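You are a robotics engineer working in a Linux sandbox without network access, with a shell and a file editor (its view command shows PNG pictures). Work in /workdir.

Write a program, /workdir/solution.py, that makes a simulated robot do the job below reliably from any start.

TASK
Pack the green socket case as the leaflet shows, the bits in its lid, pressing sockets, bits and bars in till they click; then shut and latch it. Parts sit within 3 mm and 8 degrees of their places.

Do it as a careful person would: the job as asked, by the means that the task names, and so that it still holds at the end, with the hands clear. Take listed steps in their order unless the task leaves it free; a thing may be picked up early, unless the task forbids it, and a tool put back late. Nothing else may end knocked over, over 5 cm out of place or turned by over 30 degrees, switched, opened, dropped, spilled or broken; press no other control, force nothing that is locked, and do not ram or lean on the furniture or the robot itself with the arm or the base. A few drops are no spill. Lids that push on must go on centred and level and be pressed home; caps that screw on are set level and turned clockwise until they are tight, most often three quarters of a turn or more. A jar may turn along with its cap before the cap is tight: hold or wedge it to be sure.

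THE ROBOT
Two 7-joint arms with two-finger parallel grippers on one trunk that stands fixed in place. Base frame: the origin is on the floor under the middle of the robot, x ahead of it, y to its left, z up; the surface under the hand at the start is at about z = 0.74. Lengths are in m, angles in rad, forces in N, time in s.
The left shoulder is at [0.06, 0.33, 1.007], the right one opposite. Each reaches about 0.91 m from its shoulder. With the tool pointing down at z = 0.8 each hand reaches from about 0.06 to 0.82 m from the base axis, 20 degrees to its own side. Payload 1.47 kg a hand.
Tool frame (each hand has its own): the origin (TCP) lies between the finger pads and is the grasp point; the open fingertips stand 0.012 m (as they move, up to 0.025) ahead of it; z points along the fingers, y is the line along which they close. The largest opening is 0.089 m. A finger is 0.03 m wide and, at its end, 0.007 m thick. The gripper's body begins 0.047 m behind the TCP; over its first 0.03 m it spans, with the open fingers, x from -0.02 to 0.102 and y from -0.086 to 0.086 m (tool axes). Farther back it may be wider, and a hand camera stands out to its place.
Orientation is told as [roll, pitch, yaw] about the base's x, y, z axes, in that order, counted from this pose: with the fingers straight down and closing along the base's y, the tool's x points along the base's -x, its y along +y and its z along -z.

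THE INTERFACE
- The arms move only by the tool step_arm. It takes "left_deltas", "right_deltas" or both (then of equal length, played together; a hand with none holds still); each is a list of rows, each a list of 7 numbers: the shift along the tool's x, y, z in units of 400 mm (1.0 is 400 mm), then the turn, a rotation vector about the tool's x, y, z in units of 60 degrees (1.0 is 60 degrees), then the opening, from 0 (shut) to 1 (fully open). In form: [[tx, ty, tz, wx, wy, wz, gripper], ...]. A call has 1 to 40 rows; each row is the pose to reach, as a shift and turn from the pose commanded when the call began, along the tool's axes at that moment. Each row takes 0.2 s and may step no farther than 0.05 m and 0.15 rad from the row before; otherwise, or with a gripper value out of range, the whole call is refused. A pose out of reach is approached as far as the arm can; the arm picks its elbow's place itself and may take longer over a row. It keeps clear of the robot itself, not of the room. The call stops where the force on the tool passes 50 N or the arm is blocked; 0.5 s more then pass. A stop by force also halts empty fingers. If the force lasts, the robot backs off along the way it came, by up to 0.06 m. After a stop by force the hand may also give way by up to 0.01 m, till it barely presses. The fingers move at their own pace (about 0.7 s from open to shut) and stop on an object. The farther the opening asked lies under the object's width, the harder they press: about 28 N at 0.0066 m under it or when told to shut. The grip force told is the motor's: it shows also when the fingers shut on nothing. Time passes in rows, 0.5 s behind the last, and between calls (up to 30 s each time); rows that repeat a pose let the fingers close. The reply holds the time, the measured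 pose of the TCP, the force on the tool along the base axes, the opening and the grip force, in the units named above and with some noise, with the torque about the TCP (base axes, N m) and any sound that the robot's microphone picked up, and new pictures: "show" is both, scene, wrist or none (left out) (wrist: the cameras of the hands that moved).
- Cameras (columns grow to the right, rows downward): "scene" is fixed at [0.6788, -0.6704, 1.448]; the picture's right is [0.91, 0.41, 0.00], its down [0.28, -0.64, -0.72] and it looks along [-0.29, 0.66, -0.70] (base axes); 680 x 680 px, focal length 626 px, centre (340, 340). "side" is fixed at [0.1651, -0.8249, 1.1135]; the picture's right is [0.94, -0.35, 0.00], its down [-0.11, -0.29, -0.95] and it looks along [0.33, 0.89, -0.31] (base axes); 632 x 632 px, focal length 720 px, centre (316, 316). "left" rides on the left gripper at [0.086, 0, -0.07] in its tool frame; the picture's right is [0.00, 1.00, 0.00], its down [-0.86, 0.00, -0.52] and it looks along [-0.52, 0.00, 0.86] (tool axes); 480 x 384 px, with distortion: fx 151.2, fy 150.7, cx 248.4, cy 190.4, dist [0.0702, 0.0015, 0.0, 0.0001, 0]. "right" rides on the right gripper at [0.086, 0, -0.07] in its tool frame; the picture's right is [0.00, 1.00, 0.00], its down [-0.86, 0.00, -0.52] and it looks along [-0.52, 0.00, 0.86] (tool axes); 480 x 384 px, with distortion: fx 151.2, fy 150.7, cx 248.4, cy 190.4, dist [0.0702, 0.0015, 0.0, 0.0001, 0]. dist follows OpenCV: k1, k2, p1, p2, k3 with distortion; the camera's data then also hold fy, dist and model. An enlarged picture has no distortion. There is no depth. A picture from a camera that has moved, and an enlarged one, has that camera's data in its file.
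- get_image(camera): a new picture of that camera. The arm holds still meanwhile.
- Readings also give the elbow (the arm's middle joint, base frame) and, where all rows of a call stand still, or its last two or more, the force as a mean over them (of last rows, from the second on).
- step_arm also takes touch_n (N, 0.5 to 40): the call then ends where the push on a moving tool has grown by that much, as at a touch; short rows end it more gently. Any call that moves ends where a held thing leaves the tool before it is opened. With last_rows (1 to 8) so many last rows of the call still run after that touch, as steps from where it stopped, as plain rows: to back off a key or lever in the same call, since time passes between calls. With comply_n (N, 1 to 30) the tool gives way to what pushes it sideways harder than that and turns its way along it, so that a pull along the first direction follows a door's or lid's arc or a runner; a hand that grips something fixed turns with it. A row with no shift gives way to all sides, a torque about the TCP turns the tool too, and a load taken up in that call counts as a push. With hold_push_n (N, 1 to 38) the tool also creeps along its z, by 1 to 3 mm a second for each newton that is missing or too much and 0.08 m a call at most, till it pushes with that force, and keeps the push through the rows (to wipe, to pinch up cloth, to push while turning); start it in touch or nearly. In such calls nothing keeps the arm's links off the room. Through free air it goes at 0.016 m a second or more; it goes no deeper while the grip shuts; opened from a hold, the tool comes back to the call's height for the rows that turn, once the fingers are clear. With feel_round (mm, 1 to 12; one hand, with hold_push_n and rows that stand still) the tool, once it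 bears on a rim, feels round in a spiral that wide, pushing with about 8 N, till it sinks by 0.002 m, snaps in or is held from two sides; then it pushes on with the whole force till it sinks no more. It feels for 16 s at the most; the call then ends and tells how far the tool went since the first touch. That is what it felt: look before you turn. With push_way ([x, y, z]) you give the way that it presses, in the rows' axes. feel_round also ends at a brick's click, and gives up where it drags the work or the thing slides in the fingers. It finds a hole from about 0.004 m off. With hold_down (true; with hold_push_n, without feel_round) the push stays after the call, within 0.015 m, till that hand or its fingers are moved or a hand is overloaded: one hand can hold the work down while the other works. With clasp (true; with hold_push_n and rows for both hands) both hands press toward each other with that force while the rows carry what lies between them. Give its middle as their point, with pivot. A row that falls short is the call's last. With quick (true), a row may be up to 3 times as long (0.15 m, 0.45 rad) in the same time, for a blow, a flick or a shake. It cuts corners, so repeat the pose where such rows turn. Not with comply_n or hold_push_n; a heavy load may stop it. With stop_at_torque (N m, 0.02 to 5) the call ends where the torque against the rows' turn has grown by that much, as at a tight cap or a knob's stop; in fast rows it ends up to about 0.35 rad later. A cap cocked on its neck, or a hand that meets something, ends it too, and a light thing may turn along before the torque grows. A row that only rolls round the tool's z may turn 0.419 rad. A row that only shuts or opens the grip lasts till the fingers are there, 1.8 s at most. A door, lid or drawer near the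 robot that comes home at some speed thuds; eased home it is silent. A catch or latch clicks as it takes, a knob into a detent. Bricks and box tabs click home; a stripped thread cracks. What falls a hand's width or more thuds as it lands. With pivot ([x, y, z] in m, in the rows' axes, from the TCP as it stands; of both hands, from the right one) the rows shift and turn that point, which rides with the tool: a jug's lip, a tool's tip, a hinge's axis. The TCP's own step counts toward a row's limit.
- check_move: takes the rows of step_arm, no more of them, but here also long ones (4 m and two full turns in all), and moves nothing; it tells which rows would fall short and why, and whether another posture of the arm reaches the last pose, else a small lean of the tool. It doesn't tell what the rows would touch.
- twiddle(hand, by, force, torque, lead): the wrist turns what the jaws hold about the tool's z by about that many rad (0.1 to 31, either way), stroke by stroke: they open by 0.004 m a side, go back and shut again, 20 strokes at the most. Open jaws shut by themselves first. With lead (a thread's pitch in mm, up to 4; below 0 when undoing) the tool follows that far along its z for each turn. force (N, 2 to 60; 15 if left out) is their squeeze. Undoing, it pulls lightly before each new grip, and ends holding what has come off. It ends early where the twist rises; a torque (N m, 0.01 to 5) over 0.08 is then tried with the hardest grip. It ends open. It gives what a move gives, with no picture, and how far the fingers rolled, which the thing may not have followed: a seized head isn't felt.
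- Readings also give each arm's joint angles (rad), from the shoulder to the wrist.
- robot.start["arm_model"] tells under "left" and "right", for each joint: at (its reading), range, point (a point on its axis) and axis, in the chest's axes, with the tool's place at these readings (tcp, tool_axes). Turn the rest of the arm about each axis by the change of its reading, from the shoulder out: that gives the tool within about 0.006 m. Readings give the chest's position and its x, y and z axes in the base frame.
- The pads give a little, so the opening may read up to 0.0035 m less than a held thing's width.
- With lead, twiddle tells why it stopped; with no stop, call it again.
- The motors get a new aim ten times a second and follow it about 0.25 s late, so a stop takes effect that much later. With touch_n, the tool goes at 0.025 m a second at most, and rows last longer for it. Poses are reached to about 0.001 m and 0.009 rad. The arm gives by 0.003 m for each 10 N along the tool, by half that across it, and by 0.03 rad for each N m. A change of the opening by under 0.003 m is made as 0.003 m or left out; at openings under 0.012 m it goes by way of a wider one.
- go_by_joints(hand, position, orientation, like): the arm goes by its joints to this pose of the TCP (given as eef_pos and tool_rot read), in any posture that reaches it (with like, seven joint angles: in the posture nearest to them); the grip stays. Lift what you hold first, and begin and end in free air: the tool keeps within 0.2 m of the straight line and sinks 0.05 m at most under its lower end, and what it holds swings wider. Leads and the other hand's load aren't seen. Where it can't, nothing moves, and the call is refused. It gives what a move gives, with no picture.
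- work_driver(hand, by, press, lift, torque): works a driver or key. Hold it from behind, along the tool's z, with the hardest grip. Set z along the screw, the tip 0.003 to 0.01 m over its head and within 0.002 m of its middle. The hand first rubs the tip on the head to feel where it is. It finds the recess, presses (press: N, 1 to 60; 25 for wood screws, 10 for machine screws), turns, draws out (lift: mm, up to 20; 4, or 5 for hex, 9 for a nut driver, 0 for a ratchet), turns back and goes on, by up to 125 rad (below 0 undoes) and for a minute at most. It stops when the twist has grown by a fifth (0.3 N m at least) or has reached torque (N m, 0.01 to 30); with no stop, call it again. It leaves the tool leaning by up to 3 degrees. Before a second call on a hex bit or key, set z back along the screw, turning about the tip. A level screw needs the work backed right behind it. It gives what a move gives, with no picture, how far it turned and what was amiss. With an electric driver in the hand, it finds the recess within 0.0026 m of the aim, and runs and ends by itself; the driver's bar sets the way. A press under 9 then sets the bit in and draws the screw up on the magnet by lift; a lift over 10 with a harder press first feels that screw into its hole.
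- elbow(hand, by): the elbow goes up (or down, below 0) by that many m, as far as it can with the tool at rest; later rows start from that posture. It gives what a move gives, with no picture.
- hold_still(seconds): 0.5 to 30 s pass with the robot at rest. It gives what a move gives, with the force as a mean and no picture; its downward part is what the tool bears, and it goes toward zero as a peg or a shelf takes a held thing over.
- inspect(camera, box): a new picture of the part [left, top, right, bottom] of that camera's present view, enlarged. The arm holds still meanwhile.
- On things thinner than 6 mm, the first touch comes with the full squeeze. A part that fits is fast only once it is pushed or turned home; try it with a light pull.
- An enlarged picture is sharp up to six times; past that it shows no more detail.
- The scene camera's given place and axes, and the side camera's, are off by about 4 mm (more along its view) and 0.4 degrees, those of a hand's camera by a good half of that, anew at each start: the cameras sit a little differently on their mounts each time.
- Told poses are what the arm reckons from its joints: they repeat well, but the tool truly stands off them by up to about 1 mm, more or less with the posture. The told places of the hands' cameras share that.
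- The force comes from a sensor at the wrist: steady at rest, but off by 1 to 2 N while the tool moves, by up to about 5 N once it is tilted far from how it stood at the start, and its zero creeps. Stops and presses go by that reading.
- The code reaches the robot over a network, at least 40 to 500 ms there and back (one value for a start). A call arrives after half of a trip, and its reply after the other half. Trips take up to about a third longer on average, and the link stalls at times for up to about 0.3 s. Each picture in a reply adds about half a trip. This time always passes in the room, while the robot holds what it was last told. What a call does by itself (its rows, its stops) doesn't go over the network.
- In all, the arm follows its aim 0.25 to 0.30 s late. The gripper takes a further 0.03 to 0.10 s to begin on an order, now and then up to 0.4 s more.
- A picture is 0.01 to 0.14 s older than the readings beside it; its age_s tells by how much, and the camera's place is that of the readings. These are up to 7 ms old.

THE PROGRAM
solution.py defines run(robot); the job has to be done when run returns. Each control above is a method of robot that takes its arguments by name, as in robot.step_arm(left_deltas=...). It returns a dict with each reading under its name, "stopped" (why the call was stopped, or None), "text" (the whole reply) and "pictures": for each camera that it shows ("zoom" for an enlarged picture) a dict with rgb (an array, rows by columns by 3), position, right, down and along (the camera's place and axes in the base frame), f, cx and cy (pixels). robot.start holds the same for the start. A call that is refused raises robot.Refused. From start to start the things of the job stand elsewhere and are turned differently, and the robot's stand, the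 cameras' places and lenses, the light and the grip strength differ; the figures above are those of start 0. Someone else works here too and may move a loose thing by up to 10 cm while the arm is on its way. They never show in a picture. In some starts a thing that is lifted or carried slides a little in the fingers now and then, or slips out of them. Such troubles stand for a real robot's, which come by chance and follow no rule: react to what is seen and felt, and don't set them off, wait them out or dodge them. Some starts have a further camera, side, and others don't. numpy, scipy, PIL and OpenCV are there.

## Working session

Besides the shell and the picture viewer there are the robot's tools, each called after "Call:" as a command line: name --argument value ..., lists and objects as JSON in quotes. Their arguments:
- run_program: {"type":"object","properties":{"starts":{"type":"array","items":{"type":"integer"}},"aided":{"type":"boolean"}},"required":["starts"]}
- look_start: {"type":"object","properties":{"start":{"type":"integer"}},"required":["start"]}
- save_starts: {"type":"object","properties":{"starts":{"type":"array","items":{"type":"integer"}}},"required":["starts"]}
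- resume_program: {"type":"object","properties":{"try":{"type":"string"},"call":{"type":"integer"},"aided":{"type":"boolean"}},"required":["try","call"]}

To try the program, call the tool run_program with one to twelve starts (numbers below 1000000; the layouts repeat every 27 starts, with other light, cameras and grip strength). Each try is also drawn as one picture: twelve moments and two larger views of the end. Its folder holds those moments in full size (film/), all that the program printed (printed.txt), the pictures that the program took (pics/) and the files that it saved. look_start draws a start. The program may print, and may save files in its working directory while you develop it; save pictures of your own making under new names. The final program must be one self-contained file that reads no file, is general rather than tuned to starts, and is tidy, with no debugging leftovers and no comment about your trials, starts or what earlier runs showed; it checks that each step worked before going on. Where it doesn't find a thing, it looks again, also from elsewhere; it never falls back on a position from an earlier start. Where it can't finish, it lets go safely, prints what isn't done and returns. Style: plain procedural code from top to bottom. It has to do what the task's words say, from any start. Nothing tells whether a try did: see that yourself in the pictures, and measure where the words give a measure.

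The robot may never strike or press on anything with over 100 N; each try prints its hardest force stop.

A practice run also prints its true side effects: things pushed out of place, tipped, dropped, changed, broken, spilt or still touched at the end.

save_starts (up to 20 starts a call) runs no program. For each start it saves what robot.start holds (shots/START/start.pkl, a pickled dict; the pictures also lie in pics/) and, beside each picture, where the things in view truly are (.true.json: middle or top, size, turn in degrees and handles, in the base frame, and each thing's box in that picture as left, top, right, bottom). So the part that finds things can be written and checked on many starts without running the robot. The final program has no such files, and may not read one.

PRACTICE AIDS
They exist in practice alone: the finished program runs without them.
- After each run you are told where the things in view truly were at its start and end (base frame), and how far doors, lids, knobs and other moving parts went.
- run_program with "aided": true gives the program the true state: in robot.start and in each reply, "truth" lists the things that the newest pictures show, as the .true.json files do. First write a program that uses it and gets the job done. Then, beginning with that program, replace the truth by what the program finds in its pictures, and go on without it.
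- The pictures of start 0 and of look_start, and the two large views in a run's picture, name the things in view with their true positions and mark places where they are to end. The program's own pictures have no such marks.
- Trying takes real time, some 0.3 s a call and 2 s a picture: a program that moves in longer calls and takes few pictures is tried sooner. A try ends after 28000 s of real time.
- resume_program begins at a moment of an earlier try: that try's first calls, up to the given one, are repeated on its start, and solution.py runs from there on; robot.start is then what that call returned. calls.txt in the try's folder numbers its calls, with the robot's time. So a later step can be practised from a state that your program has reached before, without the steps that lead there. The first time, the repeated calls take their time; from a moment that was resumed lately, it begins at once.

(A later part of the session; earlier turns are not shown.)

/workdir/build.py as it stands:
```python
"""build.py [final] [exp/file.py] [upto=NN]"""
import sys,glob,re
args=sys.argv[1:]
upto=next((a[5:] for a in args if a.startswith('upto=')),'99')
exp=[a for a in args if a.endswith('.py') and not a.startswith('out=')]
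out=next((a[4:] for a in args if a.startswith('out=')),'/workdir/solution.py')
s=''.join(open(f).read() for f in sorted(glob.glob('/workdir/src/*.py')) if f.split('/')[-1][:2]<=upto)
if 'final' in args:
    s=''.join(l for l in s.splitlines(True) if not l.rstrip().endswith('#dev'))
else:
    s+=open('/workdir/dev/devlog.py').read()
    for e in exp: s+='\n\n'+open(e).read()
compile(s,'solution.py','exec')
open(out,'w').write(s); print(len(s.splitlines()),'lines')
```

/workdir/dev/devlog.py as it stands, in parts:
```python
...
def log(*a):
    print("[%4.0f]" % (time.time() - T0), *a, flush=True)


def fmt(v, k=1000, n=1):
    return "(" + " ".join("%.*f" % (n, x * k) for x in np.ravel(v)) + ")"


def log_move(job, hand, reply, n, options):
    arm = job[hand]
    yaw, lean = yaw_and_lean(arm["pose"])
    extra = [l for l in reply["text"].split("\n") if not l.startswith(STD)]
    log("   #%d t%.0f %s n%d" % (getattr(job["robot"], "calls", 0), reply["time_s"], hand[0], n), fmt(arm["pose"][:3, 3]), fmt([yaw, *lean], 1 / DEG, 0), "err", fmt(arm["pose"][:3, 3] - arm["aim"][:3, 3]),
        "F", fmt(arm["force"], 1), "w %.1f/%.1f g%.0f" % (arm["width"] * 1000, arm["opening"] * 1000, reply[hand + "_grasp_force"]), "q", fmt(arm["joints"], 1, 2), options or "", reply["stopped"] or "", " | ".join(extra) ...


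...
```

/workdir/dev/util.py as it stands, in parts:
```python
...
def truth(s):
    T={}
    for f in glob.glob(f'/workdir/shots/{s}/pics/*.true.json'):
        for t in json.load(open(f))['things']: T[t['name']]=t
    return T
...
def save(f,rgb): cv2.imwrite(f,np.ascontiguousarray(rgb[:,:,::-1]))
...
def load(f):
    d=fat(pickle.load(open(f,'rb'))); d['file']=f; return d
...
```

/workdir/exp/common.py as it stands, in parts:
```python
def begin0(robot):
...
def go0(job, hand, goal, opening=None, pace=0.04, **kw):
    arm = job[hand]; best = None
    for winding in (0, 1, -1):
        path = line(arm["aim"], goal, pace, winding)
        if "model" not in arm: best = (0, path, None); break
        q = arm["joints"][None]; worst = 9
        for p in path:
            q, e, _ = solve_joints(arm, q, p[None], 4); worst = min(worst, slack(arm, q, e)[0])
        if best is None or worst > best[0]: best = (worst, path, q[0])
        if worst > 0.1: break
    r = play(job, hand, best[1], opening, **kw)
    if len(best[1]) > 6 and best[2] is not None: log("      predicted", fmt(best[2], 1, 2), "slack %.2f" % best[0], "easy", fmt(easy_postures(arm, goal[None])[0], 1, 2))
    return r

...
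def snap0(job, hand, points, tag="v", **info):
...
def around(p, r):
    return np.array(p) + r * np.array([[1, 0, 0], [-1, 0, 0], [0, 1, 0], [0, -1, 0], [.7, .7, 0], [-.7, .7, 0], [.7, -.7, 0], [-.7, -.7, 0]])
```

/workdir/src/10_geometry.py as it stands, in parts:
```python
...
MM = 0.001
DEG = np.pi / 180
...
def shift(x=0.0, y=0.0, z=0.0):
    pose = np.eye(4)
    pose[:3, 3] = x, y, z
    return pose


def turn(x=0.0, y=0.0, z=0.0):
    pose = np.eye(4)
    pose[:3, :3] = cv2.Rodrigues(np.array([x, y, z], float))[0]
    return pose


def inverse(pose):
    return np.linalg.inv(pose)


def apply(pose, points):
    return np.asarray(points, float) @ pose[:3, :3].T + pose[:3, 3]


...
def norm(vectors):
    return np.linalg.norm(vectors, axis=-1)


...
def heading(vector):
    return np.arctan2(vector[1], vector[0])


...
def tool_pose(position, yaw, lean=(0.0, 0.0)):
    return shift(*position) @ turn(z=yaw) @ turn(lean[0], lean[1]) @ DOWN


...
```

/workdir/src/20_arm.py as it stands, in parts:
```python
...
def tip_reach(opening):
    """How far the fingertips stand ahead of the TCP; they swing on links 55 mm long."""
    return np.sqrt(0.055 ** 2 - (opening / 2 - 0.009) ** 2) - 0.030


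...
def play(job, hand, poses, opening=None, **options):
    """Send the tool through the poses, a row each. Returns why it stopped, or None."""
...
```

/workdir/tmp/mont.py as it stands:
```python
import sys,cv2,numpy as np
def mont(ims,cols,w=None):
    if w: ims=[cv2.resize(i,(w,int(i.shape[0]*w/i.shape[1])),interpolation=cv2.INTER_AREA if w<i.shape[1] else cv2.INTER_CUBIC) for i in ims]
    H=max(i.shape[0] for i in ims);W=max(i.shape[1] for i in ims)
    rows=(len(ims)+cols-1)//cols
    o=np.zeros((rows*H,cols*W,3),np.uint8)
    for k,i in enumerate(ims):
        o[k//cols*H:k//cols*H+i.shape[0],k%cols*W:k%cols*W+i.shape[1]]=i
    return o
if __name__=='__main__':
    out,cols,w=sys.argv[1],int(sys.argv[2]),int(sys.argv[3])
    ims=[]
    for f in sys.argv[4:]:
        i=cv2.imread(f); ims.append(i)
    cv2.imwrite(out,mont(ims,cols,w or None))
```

```bash
cd /workdir; python3 - <<'E'
s=open('dev/devlog.py').read()
s=s.replace('''options or "", reply["stopped"] or "", " | ".join(extra))''','''"M", fmt(reply[hand + "_wrist_torque"], 1, 2), options or "", " | ".join(extra).replace("the force on the tool changed by as much as was asked; the commanded pose now lies on the row's line, as far along as the tool got", "TOUCH"))''')
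open('dev/devlog.py','w').write(s)
s=open('exp/common.py').read()
s=s.replace("    if len(best[1]) > 6 and","    if 0 and")
s+='''
def tr(job, name): return next(t for n, t in job["robot"].truth.items() if n.startswith(name))
def caseT(job):
    t = tr(job, "green socket"); return shift(*t["centre"][:2], 0.74) @ turn(z=(t["yaw"] + 90) * DEG) @ shift(.0015, 0)
def at(job, h, tip, yaw, w, lean=0, off=(0, 0)):
    return tool_pose(tip, yaw, (0, lean)) @ shift(-off[0], 0, -tip_reach(w) + off[1])
def up(job, h, d=0.06, **k): return go0(job, h, shift(z=d) @ job[h]["aim"], **k)
def settle(job, h, goal):
    go0(job, h, goal)
    for _ in range(2):
        e = goal[:3, 3] - job[h]["pose"][:3, 3]
        if norm(e[:2]) > 0.0005: play(job, h, [shift(*e) @ job[h]["aim"]])
def tipshot(job, h, tag, r=0.035, **k): return snap0(job, h, around(apply(job[h]["pose"], [0, 0, 0.035]), r), tag, **k)
def steps(job, h, n, dz=0.001):
    for _ in range(n):
        f = job[h]["force"]
        play(job, h, [shift(f[0] * 0.0002, f[1] * 0.0002, -dz) @ job[h]["aim"]])
        if "click" in job["heard"] or job[h]["force"][2] > 38: break
'''
open('exp/common.py','w').write(s)
E
cat > exp/ins1.py <<'E'
PEG = [110.1, 79.85, 49.3, 18.4, -12.55, -43.9, -75.4, -107.2]
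def run(robot):
    job = begin0(robot); robot = job["robot"]
    go0(job, "right", tool_pose([0.33, -0.45, 1.0], -2.0))
    h = "left"
    for name, k, dia, err in (("nineteen", 7, .026, 0), ("eleven", 1, .018, 0.001), ("seventeen", 6, .024, 0.002)):
        log("=====", name)
        t = tr(job, name); p = np.array(t["centre"])
        if t["tilt"] > 45:
            yaw = (t["yaw"] + 180) * DEG
            G = at(job, h, p, yaw, dia, -35 * DEG, (0.004, 0.006)); G[2, 3] += 0.742 - apply(G, [0.012, 0, 0.021])[2] + 0.004
            go0(job, h, shift(z=0.06) @ G, dia + 0.016); tipshot(job, h, "pre")
            go0(job, h, G, pace=0.015); play(job, h, [G], 0); up(job, h); tipshot(job, h, "held")
            held = inverse(G) @ shift(*p)
            Q = tool_pose([0, 0, 0], 110 * DEG, (0, 55 * DEG)); Q[:3, 3] = np.array([0.52, 0.25, 0.755]) - (Q @ held)[:3, 3]
            go0(job, h, shift(z=0.05) @ Q); go0(job, h, shift(z=0.006) @ Q, pace=0.015); go0(job, h, shift(z=-0.004) @ Q, pace=0.002, touch_n=3)
            robot.get_image(camera="side")
            play(job, h, [job[h]["aim"]], dia + 0.016); tipshot(job, h, "stood"); up(job, h)
            t = tr(job, name); p = np.array(t["centre"]); log(t)
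        G = at(job, h, [p[0], p[1], 0.76], 92 * DEG, dia)
        go0(job, h, shift(z=0.04) @ G, dia + 0.016); tipshot(job, h, "pre")
        settle(job, h, G); play(job, h, [job[h]["aim"]], 0); up(job, h, 0.045); tipshot(job, h, "held")
        C = caseT(job); Q = at(job, h, apply(C, [0.047, PEG[k] * MM, 0.025]), 92 * DEG, dia)
        go0(job, h, shift(z=0.04) @ Q); tipshot(job, h, "hover")
        C = caseT(job); Q = at(job, h, apply(C, [0.047, PEG[k] * MM + err - 0.0005, 0.025]), heading(C[:, 1]), dia); log("seated z", Q[2, 3], tr(job, "green socket"))
        go0(job, h, shift(z=0.04) @ Q); settle(job, h, shift(z=0.012) @ Q); tipshot(job, h, "hover")
        steps(job, h, 30); tipshot(job, h, "in"); log(tr(job, name))
        play(job, h, [job[h]["aim"]], dia + 0.004); up(job, h); tipshot(job, h, "after"); log(tr(job, name))
    log("compliance")
    for p in ([0.52, 0.25], [0.66, 0.48]):
        T = tool_pose([*p, 0.7644], 90 * DEG); go0(job, h, shift(z=0.06) @ T, 0); go0(job, h, shift(z=0.002) @ T, pace=0.015); go0(job, h, T)
        for d in ([0, 0, -4], [-1, 0, -4], [-2, 0, -4], [-2, 0, -8], [-4, 0, -8], [-4, 1.5, -8], [-4, -1.5, -8], [-6, 0, -12], [-8, 0, -16], [0, 0, 0]):
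            log(d); play(job, h, [shift(*np.array(d) * MM) @ T] * 3); job[h]["aim"] = shift(*np.array(d) * MM) @ T
        up(job, h)
E
python3 build.py exp/common.py exp/ins1.py
cat > dev/show.py <<'E'
"""show.py pattern cols width [start stop]: montage of dumped pictures (turned 180 deg) -> tmp/a.jpg"""
import sys; sys.path.insert(0,'/workdir/dev')
from util import *
fs=sorted(f for p in sys.argv[1].split(',') for f in glob.glob(p))
if len(sys.argv)>4: fs=fs[int(sys.argv[4]):int(sys.argv[5])]
ims=[]
for f in fs:
    if f.endswith('.png'): o=cv2.imread(f)[:,:,::-1].copy()
    else: o=(255*(load(f)['picture']['rgb'][::-1,::-1]/255.)**0.7).astype(np.uint8).copy()
    cv2.putText(o,f.split('/')[-1][:-4],(4,20),0,0.7,(255,255,0),2); ims.append(o)
save('/workdir/tmp/a.jpg',mont(ims,int(sys.argv[2]),int(sys.argv[3]))); print(len(ims))
E
```

```text
336 lines
```

Call:
run_program --starts '[0]' --aided true

```text
start 0: the program ran to its end; ended at 196 s after 193 calls; force stops 0; side effects: none; picture: runs/007_start0/film.png
truly, at the start (base frame, m): green socket case middle [0.447, 0.04, 0.753], turned -88.0 degrees; large ratchet middle [0.607, -0.206, 0.753], turned -93.0 degrees; ten millimetre socket middle [0.329, 0.154, 0.748], turned 67.0 degrees; eleven millimetre socket middle [0.393, 0.301, 0.749], turned -73.0 degrees; twelve millimetre socket middle [0.674, 0.356, 0.749], turned 118.0 degrees; thirteen millimetre socket middle [0.468, 0.422, 0.75], turned 18.0 degrees; fourteen millimetre socket middle [0.717, 0.12, 0.75], turned -100.0 degrees; fifteen millimetre socket middle [0.544, 0.35, 0.751], turned -51.0 degrees; seventeen millimetre socket middle [0.443, 0.289, 0.752], turned -118.0 degrees; nineteen millimetre socket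 middle [0.36, 0.247, 0.755], turned 79.0 degrees; red bit socket middle [0.437, -0.341, 0.749], turned 49.0 degrees; orange bit socket middle [0.481, -0.194, 0.749], turned -36.0 degrees; yellow bit socket middle [0.348, -0.167, 0.749], turned 112.0 degrees; green bit socket middle [0.532, -0.361, 0.749], turned 130.0 degrees; blue bit socket middle [0.458, -0.256, 0.749], turned 56.0 degrees; purple bit socket middle [0.375, -0.347, 0.749], turned -4.0 degrees
truly, at the end (base frame, m): green socket case middle [0.447, 0.04, 0.753], turned -88.0 degrees; large ratchet middle [0.607, -0.206, 0.753], turned -93.0 degrees; ten millimetre socket middle [0.329, 0.154, 0.748], turned 67.0 degrees; eleven millimetre socket middle [0.491, 0.127, 0.765], turned 111.0 degrees; twelve millimetre socket middle [0.674, 0.356, 0.749], turned 118.0 degrees; thirteen millimetre socket middle [0.468, 0.422, 0.75], turned 18.0 degrees; fourteen millimetre socket middle [0.717, 0.12, 0.75], turned -100.0 degrees; fifteen millimetre socket middle [0.544, 0.35, 0.751], turned -51.0 degrees; seventeen millimetre socket middle [0.497, -0.034, 0.76], turned 112.0 degrees; nineteen millimetre socket middle [0.499, -0.065, 0.76], turned 79.0 degrees; red bit socket middle [0.437, -0.341, 0.749], turned 49.0 degrees; orange bit socket middle [0.481, -0.194, 0.749], turned -36.0 degrees; yellow bit socket middle [0.348, -0.167, 0.749], turned 112.0 degrees; green bit socket middle [0.532, -0.361, 0.749], turned 130.0 degrees; blue bit socket middle [0.458, -0.256, 0.749], turned 56.0 degrees; purple bit socket middle [0.375, -0.347, 0.749], turned -4.0 degrees
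 err (1.4 -0.9 0.3) F (0.0 0.1 0.4) w 0.0/0.0 g23 q (0.19 0.74 -0.57 1.52 0.44 1.02 -2.07) M (-0.02 -0.01 0.00)  
[ 205]    #181 t181 l n4 (660.7 480.0 767.2) (90 0 0) err (0.7 0.0 0.8) F (0.0 0.4 0.0) w 0.0/0.0 g22 q (0.15 0.83 -0.52 1.54 0.48 0.90 -2.09) M (-0.05 -0.01 0.01)  
[ 205]    #182 t182 l n1 (660.5 479.8 764.7) (90 0 0) err (0.5 -0.2 0.3) F (-0.1 0.2 0.0) w 0.0/0.0 g23 q (0.15 0.83 -0.51 1.54 0.48 0.90 -2.09) M (-0.02 0.00 0.00)  
[ 205] [0, 0, -4]
[ 206]    #183 t183 l n3 (660.8 480.0 764.4) (90 0 0) err (0.8 0.0 4.0) F (-2.7 -0.4 5.7) w 0.0/0.0 g23 q (0.15 0.83 -0.51 1.54 0.48 0.90 -2.09) M (-0.07 0.05 -0.01)  
[ 206] [-1, 0, -4]
[ 207]    #184 t184 l n3 (660.8 480.0 764.4) (90 0 0) err (1.8 0.0 4.0) F (-1.6 0.1 5.9) w 0.0/0.0 g23 q (0.15 0.83 -0.51 1.54 0.48 0.90 -2.09) M (-0.08 0.05 0.01)  
[ 207] [-2, 0, -4]
[ 207]    #185 t186 l n3 (660.7 480.0 764.4) (90 -0 -0) err (2.7 0.0 4.0) F (0.3 1.0 4.8) w 0.0/0.0 g22 q (0.15 0.83 -0.51 1.55 0.48 0.89 -2.09) M (-0.08 -0.01 0.00)  
[ 207] [-2, 0, -8]
[ 208]    #186 t187 l n3 (660.7 480.0 764.4) (90 -0 -0) err (2.7 0.0 8.0) F (-1.9 -0.8 9.9) w 0.0/0.0 g23 q (0.15 0.83 -0.51 1.55 0.48 0.89 -2.10) M (-0.10 0.06 0.01)  
[ 208] [-4, 0, -8]
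[ 209]    #187 t188 l n3 (660.6 479.9 764.4) (90 -1 -0) err (4.6 -0.1 8.0) F (1.2 0.4 9.8) w 0.0/0.0 g23 q (0.15 0.82 -0.51 1.55 0.48 0.88 -2.10) M (-0.10 0.00 0.03)  
[ 209] [-4, 1.5, -8]
[ 210]    #188 t189 l n3 (660.6 480.0 764.4) (90 -1 -0) err (4.6 -1.5 8.0) F (0.3 -2.1 10.5) w 0.0/0.0 g23 q (0.15 0.82 -0.51 1.55 0.48 0.88 -2.10) M (-0.09 0.02 0.06)  
[ 210] [-4, -1.5, -8]
[ 211]    #189 t191 l n3 (660.6 479.9 764.4) (90 -1 -0) err (4.6 1.4 8.0) F (1.0 1.2 9.9) w 0.0/0.0 g22 q (0.15 0.82 -0.51 1.55 0.48 0.88 -2.10) M (-0.10 0.02 -0.02)  
[ 211] [-6, 0, -12]
[ 211]    #190 t192 l n3 (660.4 479.9 764.4) (90 -1 -0) err (6.4 -0.1 12.0) F (3.7 0.4 12.8) w 0.0/0.0 g23 q (0.15 0.82 -0.51 1.57 0.48 0.87 -2.10) M (-0.12 -0.05 0.03)  
[ 211] [-8, 0, -16]
[ 212]    #191 t193 l n3 (660.3 479.9 764.4) (90 -1 -0) err (8.3 -0.1 16.0) F (2.6 -0.9 18.1) w 0.0/0.0 g22 q (0.15 0.82 -0.50 1.57 0.48 0.86 -2.10) M (-0.12 -0.02 0.06)  
[ 212] [0, 0, 0]
[ 213]    #192 t194 l n3 (660.5 480.0 764.5) (90 0 0) err (0.5 0.0 0.1) F (-0.3 0.3 0.3) w 0.0/0.0 g22 q (0.15 0.83 -0.50 1.54 0.47 0.90 -2.09) M (-0.04 -0.02 -0.01)  
[ 213]    #193 t196 l n2 (659.9 479.4 823.9) (90 0 0) err (-0.1 -0.6 -0.5) F (-0.4 0.3 -0.4) w 0.0/0.0 g23 q (0.18 0.74 -0.56 1.53 0.44 1.01 -2.07) M (-0.02 -0.06 0.00)
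```

```bash
cd /workdir; sed -e 's/ q ([^)]*)//; s/^\[ *[0-9]*\] *//' runs/007_start0/printed.txt | awk '/compliance/{exit} {print}' | sed -e 's/ M ([^)]*)//' | cut -c1-210; timeout 60 python3 dev/show.py 'runs/007_start0/*.pkl' 6 320
```

```text
#1 t4 r n15 (329.6 -450.3 999.9) (-115 0 0) err (-0.4 -0.3 -0.1) F (-0.1 0.1 0.0) w 88.9/88.9 g0  
===== nineteen
#2 t7 l n12 (360.0 246.5 824.7) (92 0 -0) err (0.0 -0.5 -0.2) F (0.1 0.0 -0.2) w 42.2/42.0 g0  
#4 t8 l n2 (359.7 247.1 784.9) (92 0 -0) err (-0.3 0.1 0.0) F (0.0 0.4 -0.1) w 42.2/42.0 g0  
#5 t9 l n1 (359.9 246.8 784.7) (92 0 -0) err (-0.1 -0.2 -0.2) F (-0.2 0.4 0.1) w 25.8/0.0 g28  
#6 t10 l n2 (360.0 247.1 829.8) (92 0 -0) err (0.0 0.1 -0.1) F (0.2 0.1 -0.9) w 25.8/0.0 g28  
#8 t13 l n9 (498.6 -66.2 829.0) (92 0 -0) err (-0.6 -0.8 -0.9) F (0.1 -0.2 -1.4) w 25.8/0.0 g28  
seated z 0.7898543526076099 {'name': 'green socket case', 'centre': [0.447, 0.04, 0.753], 'size': [0.272, 0.153, 0.027], 'yaw': -88.0, 'tilt': 0, 'foot_top_z': [0.74, 0.767]}
#10 t14 l n1 (499.0 -66.1 829.8) (92 0 -0) err (-0.2 -0.2 -0.1) F (-0.1 0.0 -1.0) w 25.8/0.0 g28  
#11 t15 l n1 (498.9 -66.4 802.0) (92 0 -0) err (-0.3 -0.5 0.1) F (0.0 0.2 -0.9) w 25.8/0.0 g28  
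#12 t16 l n1 (499.7 -65.8 801.8) (92 0 -0) err (0.1 -0.3 0.1) F (0.1 -0.1 -0.9) w 25.8/0.0 g28  
#14 t17 l n1 (499.8 -65.8 800.4) (92 0 -0) err (0.2 -0.3 -0.3) F (0.0 0.1 -0.8) w 25.8/0.0 g28  
#15 t18 l n1 (499.8 -65.8 800.2) (92 0 -0) err (0.2 -0.3 0.5) F (0.1 0.1 -1.0) w 25.8/0.0 g28  
#16 t18 l n1 (499.6 -65.7 798.6) (92 0 -0) err (0.0 -0.2 -0.1) F (0.1 0.1 -1.0) w 25.8/0.0 g28  
#17 t19 l n1 (499.6 -65.7 798.4) (92 0 -0) err (-0.0 -0.3 0.7) F (0.1 0.1 -0.9) w 25.8/0.0 g28  
#18 t20 l n1 (499.2 -65.9 797.4) (92 0 -0) err (-0.4 -0.5 0.7) F (-0.6 0.3 0.7) w 25.8/0.0 g28  
#19 t21 l n1 (499.2 -65.9 797.1) (92 0 -0) err (-0.3 -0.5 1.4) F (-0.5 0.5 1.8) w 25.8/0.0 g28  
#20 t22 l n1 (499.5 -65.9 796.4) (92 0 -0) err (0.1 -0.6 1.7) F (-0.8 0.8 3.1) w 25.8/0.0 g28  
#21 t23 l n1 (499.4 -65.7 796.3) (92 -0 -0) err (0.1 -0.6 2.6) F (-0.2 -0.3 3.3) w 25.8/0.0 g27  
#22 t24 l n1 (499.3 -65.9 796.1) (92 0 -0) err (0.1 -0.7 3.4) F (-1.2 1.2 4.8) w 25.8/0.0 g28  
#23 t24 l n1 (499.2 -65.8 796.1) (92 0 -0) err (0.2 -0.9 4.4) F (-1.4 0.9 6.5) w 25.8/0.0 g28  
#24 t25 l n1 (499.3 -65.8 795.8) (92 0 -0) err (0.6 -1.1 5.1) F (-1.8 1.3 7.8) w 25.8/0.0 g28  
#25 t26 l n1 (499.2 -65.8 795.7) (92 -0 -0) err (0.9 -1.3 6.0) F (-1.6 2.0 9.5) w 25.8/0.0 g28  
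#26 t27 l n1 (499.1 -65.7 795.6) (92 -0 0) err (1.1 -1.6 6.9) F (-0.6 0.9 9.0) w 25.8/0.0 g28  
#27 t28 l n1 (499.1 -65.7 795.6) (92 -0 0) err (0.1 -0.2 1.0) F (-1.1 1.4 10.4) w 25.8/0.0 g28  
#28 t29 l n1 (499.1 -65.9 795.2) (92 -0 0) err (0.3 -0.7 1.6) F (-1.6 1.8 11.8) w 25.8/0.0 g28  
#29 t30 l n1 (499.0 -65.8 795.1) (92 -0 0) err (0.6 -0.9 2.5) F (-1.5 1.2 13.3) w 25.8/0.0 g27  
#30 t30 l n1 (499.0 -65.5 794.3) (92 -0 0) err (0.9 -0.9 2.7) F (-1.5 1.2 13.4) w 25.8/0.0 g29  
#31 t31 l n1 (499.0 -65.5 794.3) (92 -0 0) err (1.2 -1.1 3.7) F (-2.1 1.8 14.7) w 25.8/0.0 g27  
#32 t32 l n1 (498.9 -65.4 794.1) (92 -0 0) err (1.5 -1.4 4.5) F (-1.6 0.8 15.4) w 25.8/0.0 g28  
#33 t33 l n1 (498.8 -65.5 794.0) (92 -1 0) err (1.7 -1.6 5.4) F (-1.0 1.3 16.8) w 25.8/0.0 g27  
#34 t34 l n1 (498.9 -65.7 793.7) (92 -1 0) err (2.0 -2.1 6.1) F (-1.4 2.0 18.2) w 25.8/0.0 g28  
#35 t35 l n1 (498.8 -65.6 793.6) (92 -1 0) err (2.2 -2.4 7.0) F (-0.5 0.6 18.0) w 25.8/0.0 g28  
#36 t36 l n1 (498.8 -65.6 793.5) (92 -1 0) err (2.3 -2.5 7.9) F (-0.9 1.0 19.4) w 25.8/0.0 g28  
#37 t37 l n1 (498.8 -65.6 793.2) (92 -1 0) err (2.5 -2.7 8.6) F (-1.5 1.4 20.7) w 25.8/0.0 g28  
#38 t38 l n1 (498.7 -65.7 789.4) (92 -1 1) err (2.7 -3.1 5.8) F (1.5 -2.1 15.1) w 25.8/0.0 g28  heard: snap
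#39 t38 l n1 (498.7 -65.7 789.4) (92 -1 1) err (2.4 -2.7 6.8) F (0.5 -1.2 16.8) w 25.8/0.0 g27  
#40 t39 l n1 (498.8 -65.9 789.2) (92 -1 0) err (2.4 -2.6 7.6) F (-0.8 0.5 19.0) w 25.8/0.0 g28  
#41 t40 l n1 (498.8 -65.9 789.2) (92 -1 1) err (2.5 -2.7 8.6) F (-0.9 0.3 20.4) w 25.8/0.0 g28  
#42 t41 l n1 (498.8 -65.9 789.1) (92 -1 1) err (2.7 -2.8 9.5) F (-1.8 1.1 22.2) w 25.8/0.0 g28  
#43 t42 l n1 (498.9 -65.8 788.6) (92 -1 1) err (3.2 -2.9 10.0) F (-2.0 1.3 22.7) w 25.8/0.0 g28  
{'name': 'nineteen millimetre socket', 'centre': [0.499, -0.066, 0.76], 'size': [0.026, 0.026, 0.03], 'yaw': 79.0, 'tilt': 0, 'foot_top_z': [0.745, 0.775]}
#45 t44 l n1 (498.9 -65.8 788.4) (92 -1 1) err (3.2 -2.9 9.8) F (-0.1 0.1 0.1) w 30.0/30.0 g0  
#46 t45 l n2 (495.0 -61.9 831.8) (92 0 0) err (-3.9 3.9 -16.6) F (0.1 0.0 0.0) w 30.0/30.0 g0  
{'name': 'nineteen millimetre socket', 'centre': [0.499, -0.066, 0.76], 'size': [0.026, 0.026, 0.03], 'yaw': 79.0, 'tilt': 0, 'foot_top_z': [0.745, 0.775]}
===== eleven
#48 t48 l n10 (394.1 294.1 831.0) (107 -0 -35) err (-1.1 0.4 0.9) F (-0.2 0.0 0.0) w 33.8/34.0 g0  
#50 t50 l n5 (394.3 293.1 770.6) (107 -0 -35) err (-0.9 -0.6 0.5) F (-0.2 -0.1 0.3) w 33.8/34.0 g0  
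#51 t51 l n1 (394.1 293.1 770.7) (107 -0 -35) err (-1.1 -0.6 0.6) F (-0.6 -0.1 0.4) w 17.5/0.0 g28  
#52 t52 l n2 (394.5 293.1 830.8) (107 -0 -35) err (-0.7 -0.6 0.7) F (-0.3 0.1 -0.5) w 17.5/0.0 g28  
#54 t56 l n16 (512.4 269.5 813.9) (110 -0 55) err (-0.4 -0.3 1.3) F (0.1 0.2 -0.2) w 17.5/0.0 g28  
#55 t58 l n3 (512.0 270.3 769.6) (110 -0 55) err (-0.8 0.5 1.0) F (0.4 0.2 -0.3) w 17.5/0.0 g28  
#56 t59 l n6 (512.0 270.5 766.8) (110 -0 55) err (-0.8 0.7 8.2) F (0.3 0.4 0.0) w 17.5/0.0 g28 {'touch_n': 3} stopped in row 4 (left hand): TOUCH
#58 t60 l n1 (512.6 269.6 766.9) (110 -0 55) err (0.6 -0.9 0.1) F (0.3 0.3 -0.1) w 34.6/34.0 g0  
#60 t62 l n2 (511.3 269.1 826.5) (110 -0 55) err (-0.7 -1.4 -0.3) F (0.3 0.1 -0.1) w 34.6/34.0 g0  
{'name': 'eleven millimetre socket', 'centre': [0.522, 0.25, 0.755], 'size': [0.018, 0.018, 0.03], 'yaw': 111.0, 'tilt': 0, 'foot_top_z': [0.74, 0.77]}
#61 t64 l n10 (521.9 249.2 825.5) (92 -0 -0) err (-0.1 -0.8 0.5) F (-0.1 0.1 0.0) w 34.6/34.0 g0  
#63 t66 l n2 (522.2 250.2 784.4) (92 -0 -0) err (0.2 0.2 -0.6) F (0.1 0.1 -0.2) w 34.6/34.0 g0  
#64 t67 l n1 (521.4 248.6 784.6) (92 -0 -0) err (-0.6 -1.4 -0.4) F (0.0 0.1 -0.2) w 17.1/0.0 g27  
#65 t68 l n2 (522.1 249.4 830.6) (92 -0 -0) err (0.1 -0.6 0.6) F (0.1 0.0 -0.3) w 17.1/0.0 g28  
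#67 t70 l n4 (492.4 121.2 829.9) (92 -0 -0) err (-0.3 -0.3 -0.1) F (0.2 0.4 -0.2) w 17.1/0.0 g28  
seated z 0.79 {'name': 'green socket case', 'centre': [0.447, 0.04, 0.753], 'size': [0.272, 0.153, 0.027], 'yaw': -88.0, 'tilt': 0, 'foot_top_z': [0.74, 0.767]}
#69 t70 l n1 (492.2 121.2 829.9) (92 -0 -0) err (-0.5 -0.8 -0.1) F (0.3 0.2 -0.4) w 17.1/0.0 g28  
#70 t71 l n1 (492.4 121.5 802.2) (92 -0 -0) err (-0.3 -0.5 0.2) F (0.1 0.0 -0.6) w 17.1/0.0 g29  
#71 t72 l n1 (493.1 121.9 801.7) (92 -0 -0) err (0.2 -0.6 -0.1) F (0.0 0.2 -0.6) w 17.1/0.0 g28  
#73 t73 l n1 (492.9 121.9 800.5) (92 -0 -0) err (-0.0 -0.6 -0.3) F (0.1 0.1 -0.5) w 17.1/0.0 g28  
#74 t74 l n1 (493.0 121.9 799.5) (92 -0 -0) err (0.0 -0.6 -0.3) F (0.0 0.1 -0.6) w 17.1/0.0 g28  
#75 t75 l n1 (493.0 121.8 799.6) (92 -0 -0) err (0.0 -0.8 0.8) F (0.0 0.2 -0.6) w 17.1/0.0 g28  
#76 t76 l n1 (493.2 121.8 799.0) (92 -0 -0) err (0.2 -0.8 1.2) F (-0.6 0.4 2.1) w 17.1/0.0 g28  
#77 t77 l n1 (493.3 121.7 799.0) (92 -0 -0) err (0.5 -1.0 2.2) F (-1.4 0.7 4.3) w 17.1/0.0 g28  
#78 t78 l n1 (493.3 121.7 799.0) (92 -0 -0) err (0.7 -1.1 3.2) F (-0.8 1.6 5.9) w 17.1/0.0 g28  
#79 t79 l n1 (493.3 121.8 799.0) (92 -0 0) err (0.9 -1.3 4.2) F (-0.8 0.7 7.3) w 17.1/0.0 g28  
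#80 t79 l n1 (493.3 121.8 799.0) (92 -0 0) err (1.1 -1.5 5.2) F (-1.6 1.2 9.2) w 17.1/0.0 g28  
#81 t80 l n1 (493.4 121.7 799.0) (92 -0 -0) err (1.5 -1.8 6.2) F (-2.3 2.1 11.5) w 17.1/0.0 g28  
#82 t81 l n1 (493.4 121.8 799.0) (92 -0 0) err (1.9 -2.1 7.2) F (-2.3 1.3 12.8) w 17.1/0.0 g28  
#83 t82 l n1 (493.3 121.8 799.0) (92 -0 0) err (0.4 -0.3 1.0) F (-1.7 2.0 14.2) w 17.1/0.0 g28  
#84 t83 l n1 (493.3 121.9 798.8) (92 -0 0) err (0.7 -0.6 1.8) F (-1.5 1.2 15.3) w 17.1/0.0 g28  
#85 t84 l n1 (493.4 122.0 798.8) (92 -0 0) err (1.1 -0.7 2.8) F (-2.3 1.6 17.3) w 17.1/0.0 g28  
#86 t85 l n1 (493.5 122.9 798.2) (92 -1 0) err (1.7 -0.1 3.2) F (-1.6 1.3 17.9) w 17.5/0.0 g28  
#87 t86 l n1 (493.5 122.8 798.2) (92 -1 0) err (2.0 -0.5 4.2) F (-1.5 2.3 18.9) w 17.5/0.0 g28  
#88 t86 l n1 (493.5 123.6 797.5) (92 -1 0) err (2.3 -0.1 4.5) F (-1.5 2.6 19.0) w 17.5/0.0 g28  
#89 t87 l n1 (493.4 124.6 796.7) (92 -1 0) err (2.5 0.3 4.7) F (-1.5 3.8 19.8) w 17.5/0.0 g28  
#90 t88 l n1 (492.4 127.3 793.0) (92 -1 0) err (1.8 2.3 2.0) F (-1.7 5.3 16.8) w 17.1/0.0 g28  
#91 t89 l n1 (492.0 127.6 789.6) (92 -1 0) err (1.7 1.5 -0.4) F (2.1 2.2 10.4) w 17.1/0.0 g28  
#92 t90 l n1 (492.1 127.7 789.6) (92 -1 0) err (1.4 1.2 0.6) F (-0.4 2.3 13.9) w 17.1/0.0 g28  
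#93 t91 l n1 (492.2 127.7 789.6) (92 -1 0) err (1.6 0.7 1.6) F (-1.3 2.7 15.9) w 17.1/0.0 g28  
#94 t92 l n1 (492.1 127.8 789.6) (92 -1 0) err (1.7 0.3 2.6) F (-1.3 1.8 17.3) w 17.1/0.0 g28  
#95 t92 l n1 (492.1 127.8 789.6) (92 -1 0) err (2.0 -0.1 3.6) F (-2.1 2.3 19.4) w 17.1/0.0 g28  
#96 t93 l n1 (492.0 127.9 789.6) (92 -1 1) err (2.3 -0.4 4.6) F (-1.1 1.6 20.5) w 17.1/0.0 g27  
#97 t94 l n1 (492.0 127.9 789.6) (92 -1 1) err (2.5 -0.8 5.6) F (-1.6 2.1 22.3) w 17.1/0.0 g28  
#98 t95 l n1 (491.9 128.0 789.6) (92 -1 1) err (2.8 -1.1 6.6) F (-1.9 1.3 23.7) w 17.1/0.0 g28  
#99 t96 l n1 (491.9 128.0 789.5) (92 -1 1) err (3.1 -1.3 7.5) F (-2.8 1.6 25.9) w 17.1/0.0 g29  
#100 t97 l n1 (491.9 128.1 789.4) (92 -1 1) err (3.7 -1.6 8.4) F (-3.5 2.1 27.8) w 17.1/0.0 g28  
#101 t98 l n1 (491.7 128.0 789.3) (92 -1 1) err (4.2 -2.1 9.3) F (-1.7 1.4 26.8) w 17.1/0.0 g28  
#102 t99 l n1 (491.7 128.1 789.2) (92 -1 1) err (4.5 -2.3 10.2) F (-2.3 1.6 28.5) w 17.1/0.0 g28  
{'name': 'eleven millimetre socket', 'centre': [0.492, 0.127, 0.764], 'size': [0.018, 0.018, 0.03], 'yaw': 113.0, 'tilt': 24, 'foot_top_z': [0.746, 0.783]}
#104 t101 l n1 (491.5 128.2 789.1) (92 -1 1) err (4.3 -2.2 10.1) F (0.0 0.3 0.1) w 22.4/22.0 g0  
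#105 t102 l n2 (485.9 131.4 831.7) (92 0 0) err (-5.6 3.2 -17.4) F (-0.1 0.3 -0.3) w 22.4/22.0 g0  
{'name': 'eleven millimetre socket', 'centre': [0.491, 0.127, 0.765], 'size': [0.018, 0.018, 0.03], 'yaw': 111.0, 'tilt': 24, 'foot_top_z': [0.747, 0.782]}
===== seventeen
#107 t104 l n8 (439.7 281.8 830.1) (62 -0 -35) err (0.3 -0.5 0.0) F (0.0 -0.1 0.1) w 40.3/40.0 g0  
#109 t106 l n5 (439.7 282.3 769.3) (62 -0 -35) err (0.3 -0.0 -0.8) F (0.0 -0.1 -0.1) w 40.3/40.0 g0  
#110 t107 l n1 (439.6 282.5 769.4) (62 -0 -35) err (0.2 0.2 -0.7) F (-0.1 -0.1 0.0) w 23.9/0.0 g28  
#111 t108 l n2 (438.9 282.1 829.7) (62 -0 -35) err (-0.5 -0.2 -0.4) F (-0.2 0.1 -0.7) w 23.9/0.0 g28  
#113 t113 l n17 (514.4 266.4 812.5) (110 -0 55) err (0.6 -0.6 -0.1) F (0.1 0.2 -0.9) w 23.9/0.0 g28  
#114 t114 l n3 (513.9 267.0 768.4) (110 -0 55) err (0.1 0.0 -0.2) F (0.2 0.3 -0.7) w 23.9/0.0 g28  
#115 t115 l n6 (513.9 267.0 766.6) (110 -0 55) err (0.1 0.0 8.0) F (0.2 0.5 0.0) w 23.9/0.0 g28 {'touch_n': 3} stopped in row 4 (left hand): TOUCH
#117 t116 l n1 (513.9 267.0 766.6) (110 -0 55) err (0.0 0.0 0.0) F (0.3 0.3 -0.1) w 39.9/40.0 g0  
#119 t118 l n2 (513.8 266.2 827.0) (110 -0 55) err (-0.1 -0.8 0.4) F (0.1 0.2 -0.1) w 39.9/40.0 g0  
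{'name': 'seventeen millimetre socket', 'centre': [0.52, 0.253, 0.755], 'size': [0.024, 0.024, 0.03], 'yaw': 110.0, 'tilt': 0, 'foot_top_z': [0.74, 0.77]}
#120 t120 l n10 (520.4 252.7 825.2) (92 0 -0) err (0.4 -0.3 0.3) F (0.1 -0.3 -0.3) w 39.9/40.0 g0  
#122 t122 l n2 (520.4 253.0 784.4) (92 0 0) err (0.4 0.0 -0.5) F (-0.1 0.2 0.0) w 39.9/40.0 g0  
#123 t123 l n1 (520.2 252.8 784.5) (92 0 0) err (0.2 -0.2 -0.4) F (-0.1 0.1 0.1) w 23.6/0.0 g28  
#124 t124 l n2 (519.9 252.5 829.9) (92 0 0) err (-0.1 -0.5 -0.0) F (0.2 0.2 -0.7) w 23.6/0.0 g28  
#126 t127 l n8 (499.3 -33.9 828.5) (92 0 0) err (1.2 -0.2 -1.4) F (0.2 0.5 -1.0) w 23.6/0.0 g28  
seated z 0.7899181208709839 {'name': 'green socket case', 'centre': [0.447, 0.04, 0.753], 'size': [0.272, 0.153, 0.027], 'yaw': -88.0, 'tilt': 0, 'foot_top_z': [0.74, 0.767]}
#128 t128 l n1 (499.4 -32.8 829.0) (92 0 0) err (1.4 -0.6 -0.9) F (0.0 0.3 -0.9) w 23.6/0.0 g28  
#129 t129 l n1 (499.0 -32.3 801.7) (92 0 -0) err (1.0 -0.1 -0.2) F (0.2 0.4 -0.8) w 23.6/0.0 g28  
#130 t130 l n1 (498.3 -32.4 801.2) (92 0 0) err (1.2 -0.4 -0.9) F (0.1 0.2 -0.9) w 23.6/0.0 g28  
#132 t130 l n1 (498.2 -32.2 800.0) (92 0 0) err (1.1 -0.2 -1.1) F (0.2 0.3 -0.7) w 23.6/0.0 g29  
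#133 t131 l n1 (498.2 -32.2 799.8) (92 0 0) err (1.0 -0.3 -0.3) F (0.2 0.3 -0.7) w 23.6/0.0 g28  
#134 t132 l n1 (498.4 -32.4 798.4) (92 0 0) err (1.2 -0.5 -0.7) F (0.1 0.2 -0.8) w 23.6/0.0 g27  
#135 t133 l n1 (498.2 -32.2 797.6) (92 0 0) err (1.0 -0.4 -0.5) F (-0.3 0.2 -0.1) w 23.6/0.0 g28  
#136 t134 l n1 (498.2 -32.2 797.1) (92 0 0) err (1.0 -0.4 -0.0) F (-0.3 0.3 1.3) w 23.6/0.0 g28  
#137 t135 l n1 (498.0 -32.3 796.7) (92 0 0) err (0.9 -0.6 0.6) F (-1.0 0.8 3.0) w 23.6/0.0 g28  
#138 t136 l n1 (497.8 -32.2 796.6) (92 0 0) err (0.9 -0.6 1.5) F (1.0 -0.3 2.7) w 23.6/0.0 g28  
#139 t137 l n1 (498.3 -32.4 795.9) (92 0 0) err (1.2 -0.8 1.8) F (-1.3 1.2 4.7) w 23.6/0.0 g28  
#140 t137 l n1 (498.2 -32.3 795.8) (92 0 0) err (1.4 -0.9 2.7) F (0.4 0.4 4.6) w 23.6/0.0 g28  
#141 t138 l n1 (498.3 -32.2 795.8) (92 0 0) err (1.4 -0.9 3.7) F (-1.4 0.9 6.8) w 23.6/0.0 g28  
#142 t139 l n1 (498.2 -32.3 795.6) (92 0 0) err (1.6 -1.2 4.5) F (-1.0 1.6 8.1) w 23.6/0.0 g27  
#143 t140 l n1 (498.2 -32.3 795.4) (92 0 0) err (1.8 -1.5 5.3) F (-1.7 2.1 9.8) w 23.6/0.0 g28  
#144 t141 l n1 (498.0 -32.4 795.4) (92 0 0) err (1.9 -2.0 6.3) F (-1.3 1.3 11.2) w 23.6/0.0 g28  
#145 t142 l n1 (498.0 -32.4 795.2) (92 0 0) err (2.2 -2.3 7.1) F (-1.8 1.6 12.7) w 23.6/0.0 g28  
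#146 t143 l n1 (498.0 -32.3 795.1) (92 -0 0) err (0.4 -0.2 0.9) F (-1.3 0.9 13.7) w 23.6/0.0 g28  
#147 t144 l n1 (498.0 -32.2 795.1) (92 -0 0) err (0.6 -0.3 1.9) F (-1.5 0.8 13.8) w 23.6/0.0 g28  
#148 t144 l n1 (497.9 -32.2 794.1) (92 -0 0) err (0.8 -0.5 1.9) F (-0.8 1.3 14.5) w 23.6/0.0 g28  
#149 t145 l n1 (498.0 -32.2 794.1) (92 -0 0) err (1.1 -0.7 2.9) F (-2.0 1.3 15.6) w 23.6/0.0 g28  
#150 t146 l n1 (497.8 -32.1 793.9) (92 -0 1) err (1.3 -0.9 3.7) F (-0.9 0.9 16.0) w 23.6/0.0 g28  
#151 t147 l n1 (497.8 -32.1 793.7) (92 -0 1) err (1.5 -1.1 4.5) F (-1.4 1.2 17.5) w 23.6/0.0 g28  
#152 t148 l n1 (497.9 -32.3 793.7) (92 -0 1) err (1.8 -1.5 5.5) F (-2.1 1.6 19.2) w 23.6/0.0 g28  
#153 t149 l n1 (497.9 -32.3 793.5) (92 -0 1) err (2.3 -1.8 6.3) F (-2.0 1.2 20.6) w 23.6/0.0 g28  
#154 t150 l n1 (497.8 -32.5 792.8) (92 -1 1) err (2.6 -2.3 6.6) F (-1.4 1.4 21.2) w 23.6/0.0 g28  
#155 t151 l n1 (497.8 -32.5 792.6) (92 -1 1) err (2.8 -2.5 7.4) F (-1.7 0.4 21.7) w 23.6/0.0 g28  
#156 t152 l n1 (497.7 -32.4 792.2) (92 -1 1) err (3.1 -2.5 8.0) F (-1.1 0.8 22.3) w 23.6/0.0 g28  
#157 t152 l n1 (497.3 -32.3 791.5) (92 -1 1) err (2.9 -2.6 8.3) F (-0.3 0.0 22.5) w 23.6/0.0 g27  
#158 t153 l n1 (497.6 -32.5 788.2) (92 -1 1) err (3.3 -2.8 6.0) F (1.0 -0.8 18.7) w 23.6/0.0 g28  heard: snap
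#159 t154 l n1 (497.6 -32.5 788.2) (92 -1 1) err (3.1 -2.6 7.0) F (1.1 -0.9 18.4) w 23.6/0.0 g28  
#160 t155 l n1 (497.7 -32.8 787.9) (92 -1 1) err (2.9 -2.7 7.7) F (0.2 -0.2 20.4) w 23.6/0.0 g28  
#161 t156 l n1 (497.8 -33.0 787.3) (92 -1 1) err (3.0 -2.9 8.1) F (-1.9 0.6 22.8) w 23.6/0.0 g28  
{'name': 'seventeen millimetre socket', 'centre': [0.498, -0.034, 0.76], 'size': [0.024, 0.024, 0.03], 'yaw': 112.0, 'tilt': 0, 'foot_top_z': [0.745, 0.775]}
#163 t158 l n1 (497.8 -32.9 787.2) (92 -1 1) err (3.0 -2.8 8.0) F (-0.1 0.3 -0.1) w 27.7/28.0 g0  
#164 t159 l n2 (493.3 -28.6 831.1) (92 0 -0) err (-4.5 4.3 -16.1) F (-0.5 0.0 -0.2) w 27.7/28.0 g0  
{'name': 'seventeen millimetre socket', 'centre': [0.497, -0.034, 0.76], 'size': [0.024, 0.024, 0.03], 'yaw': 112.0, 'tilt': 1, 'foot_top_z': [0.745, 0.775]}
24
```

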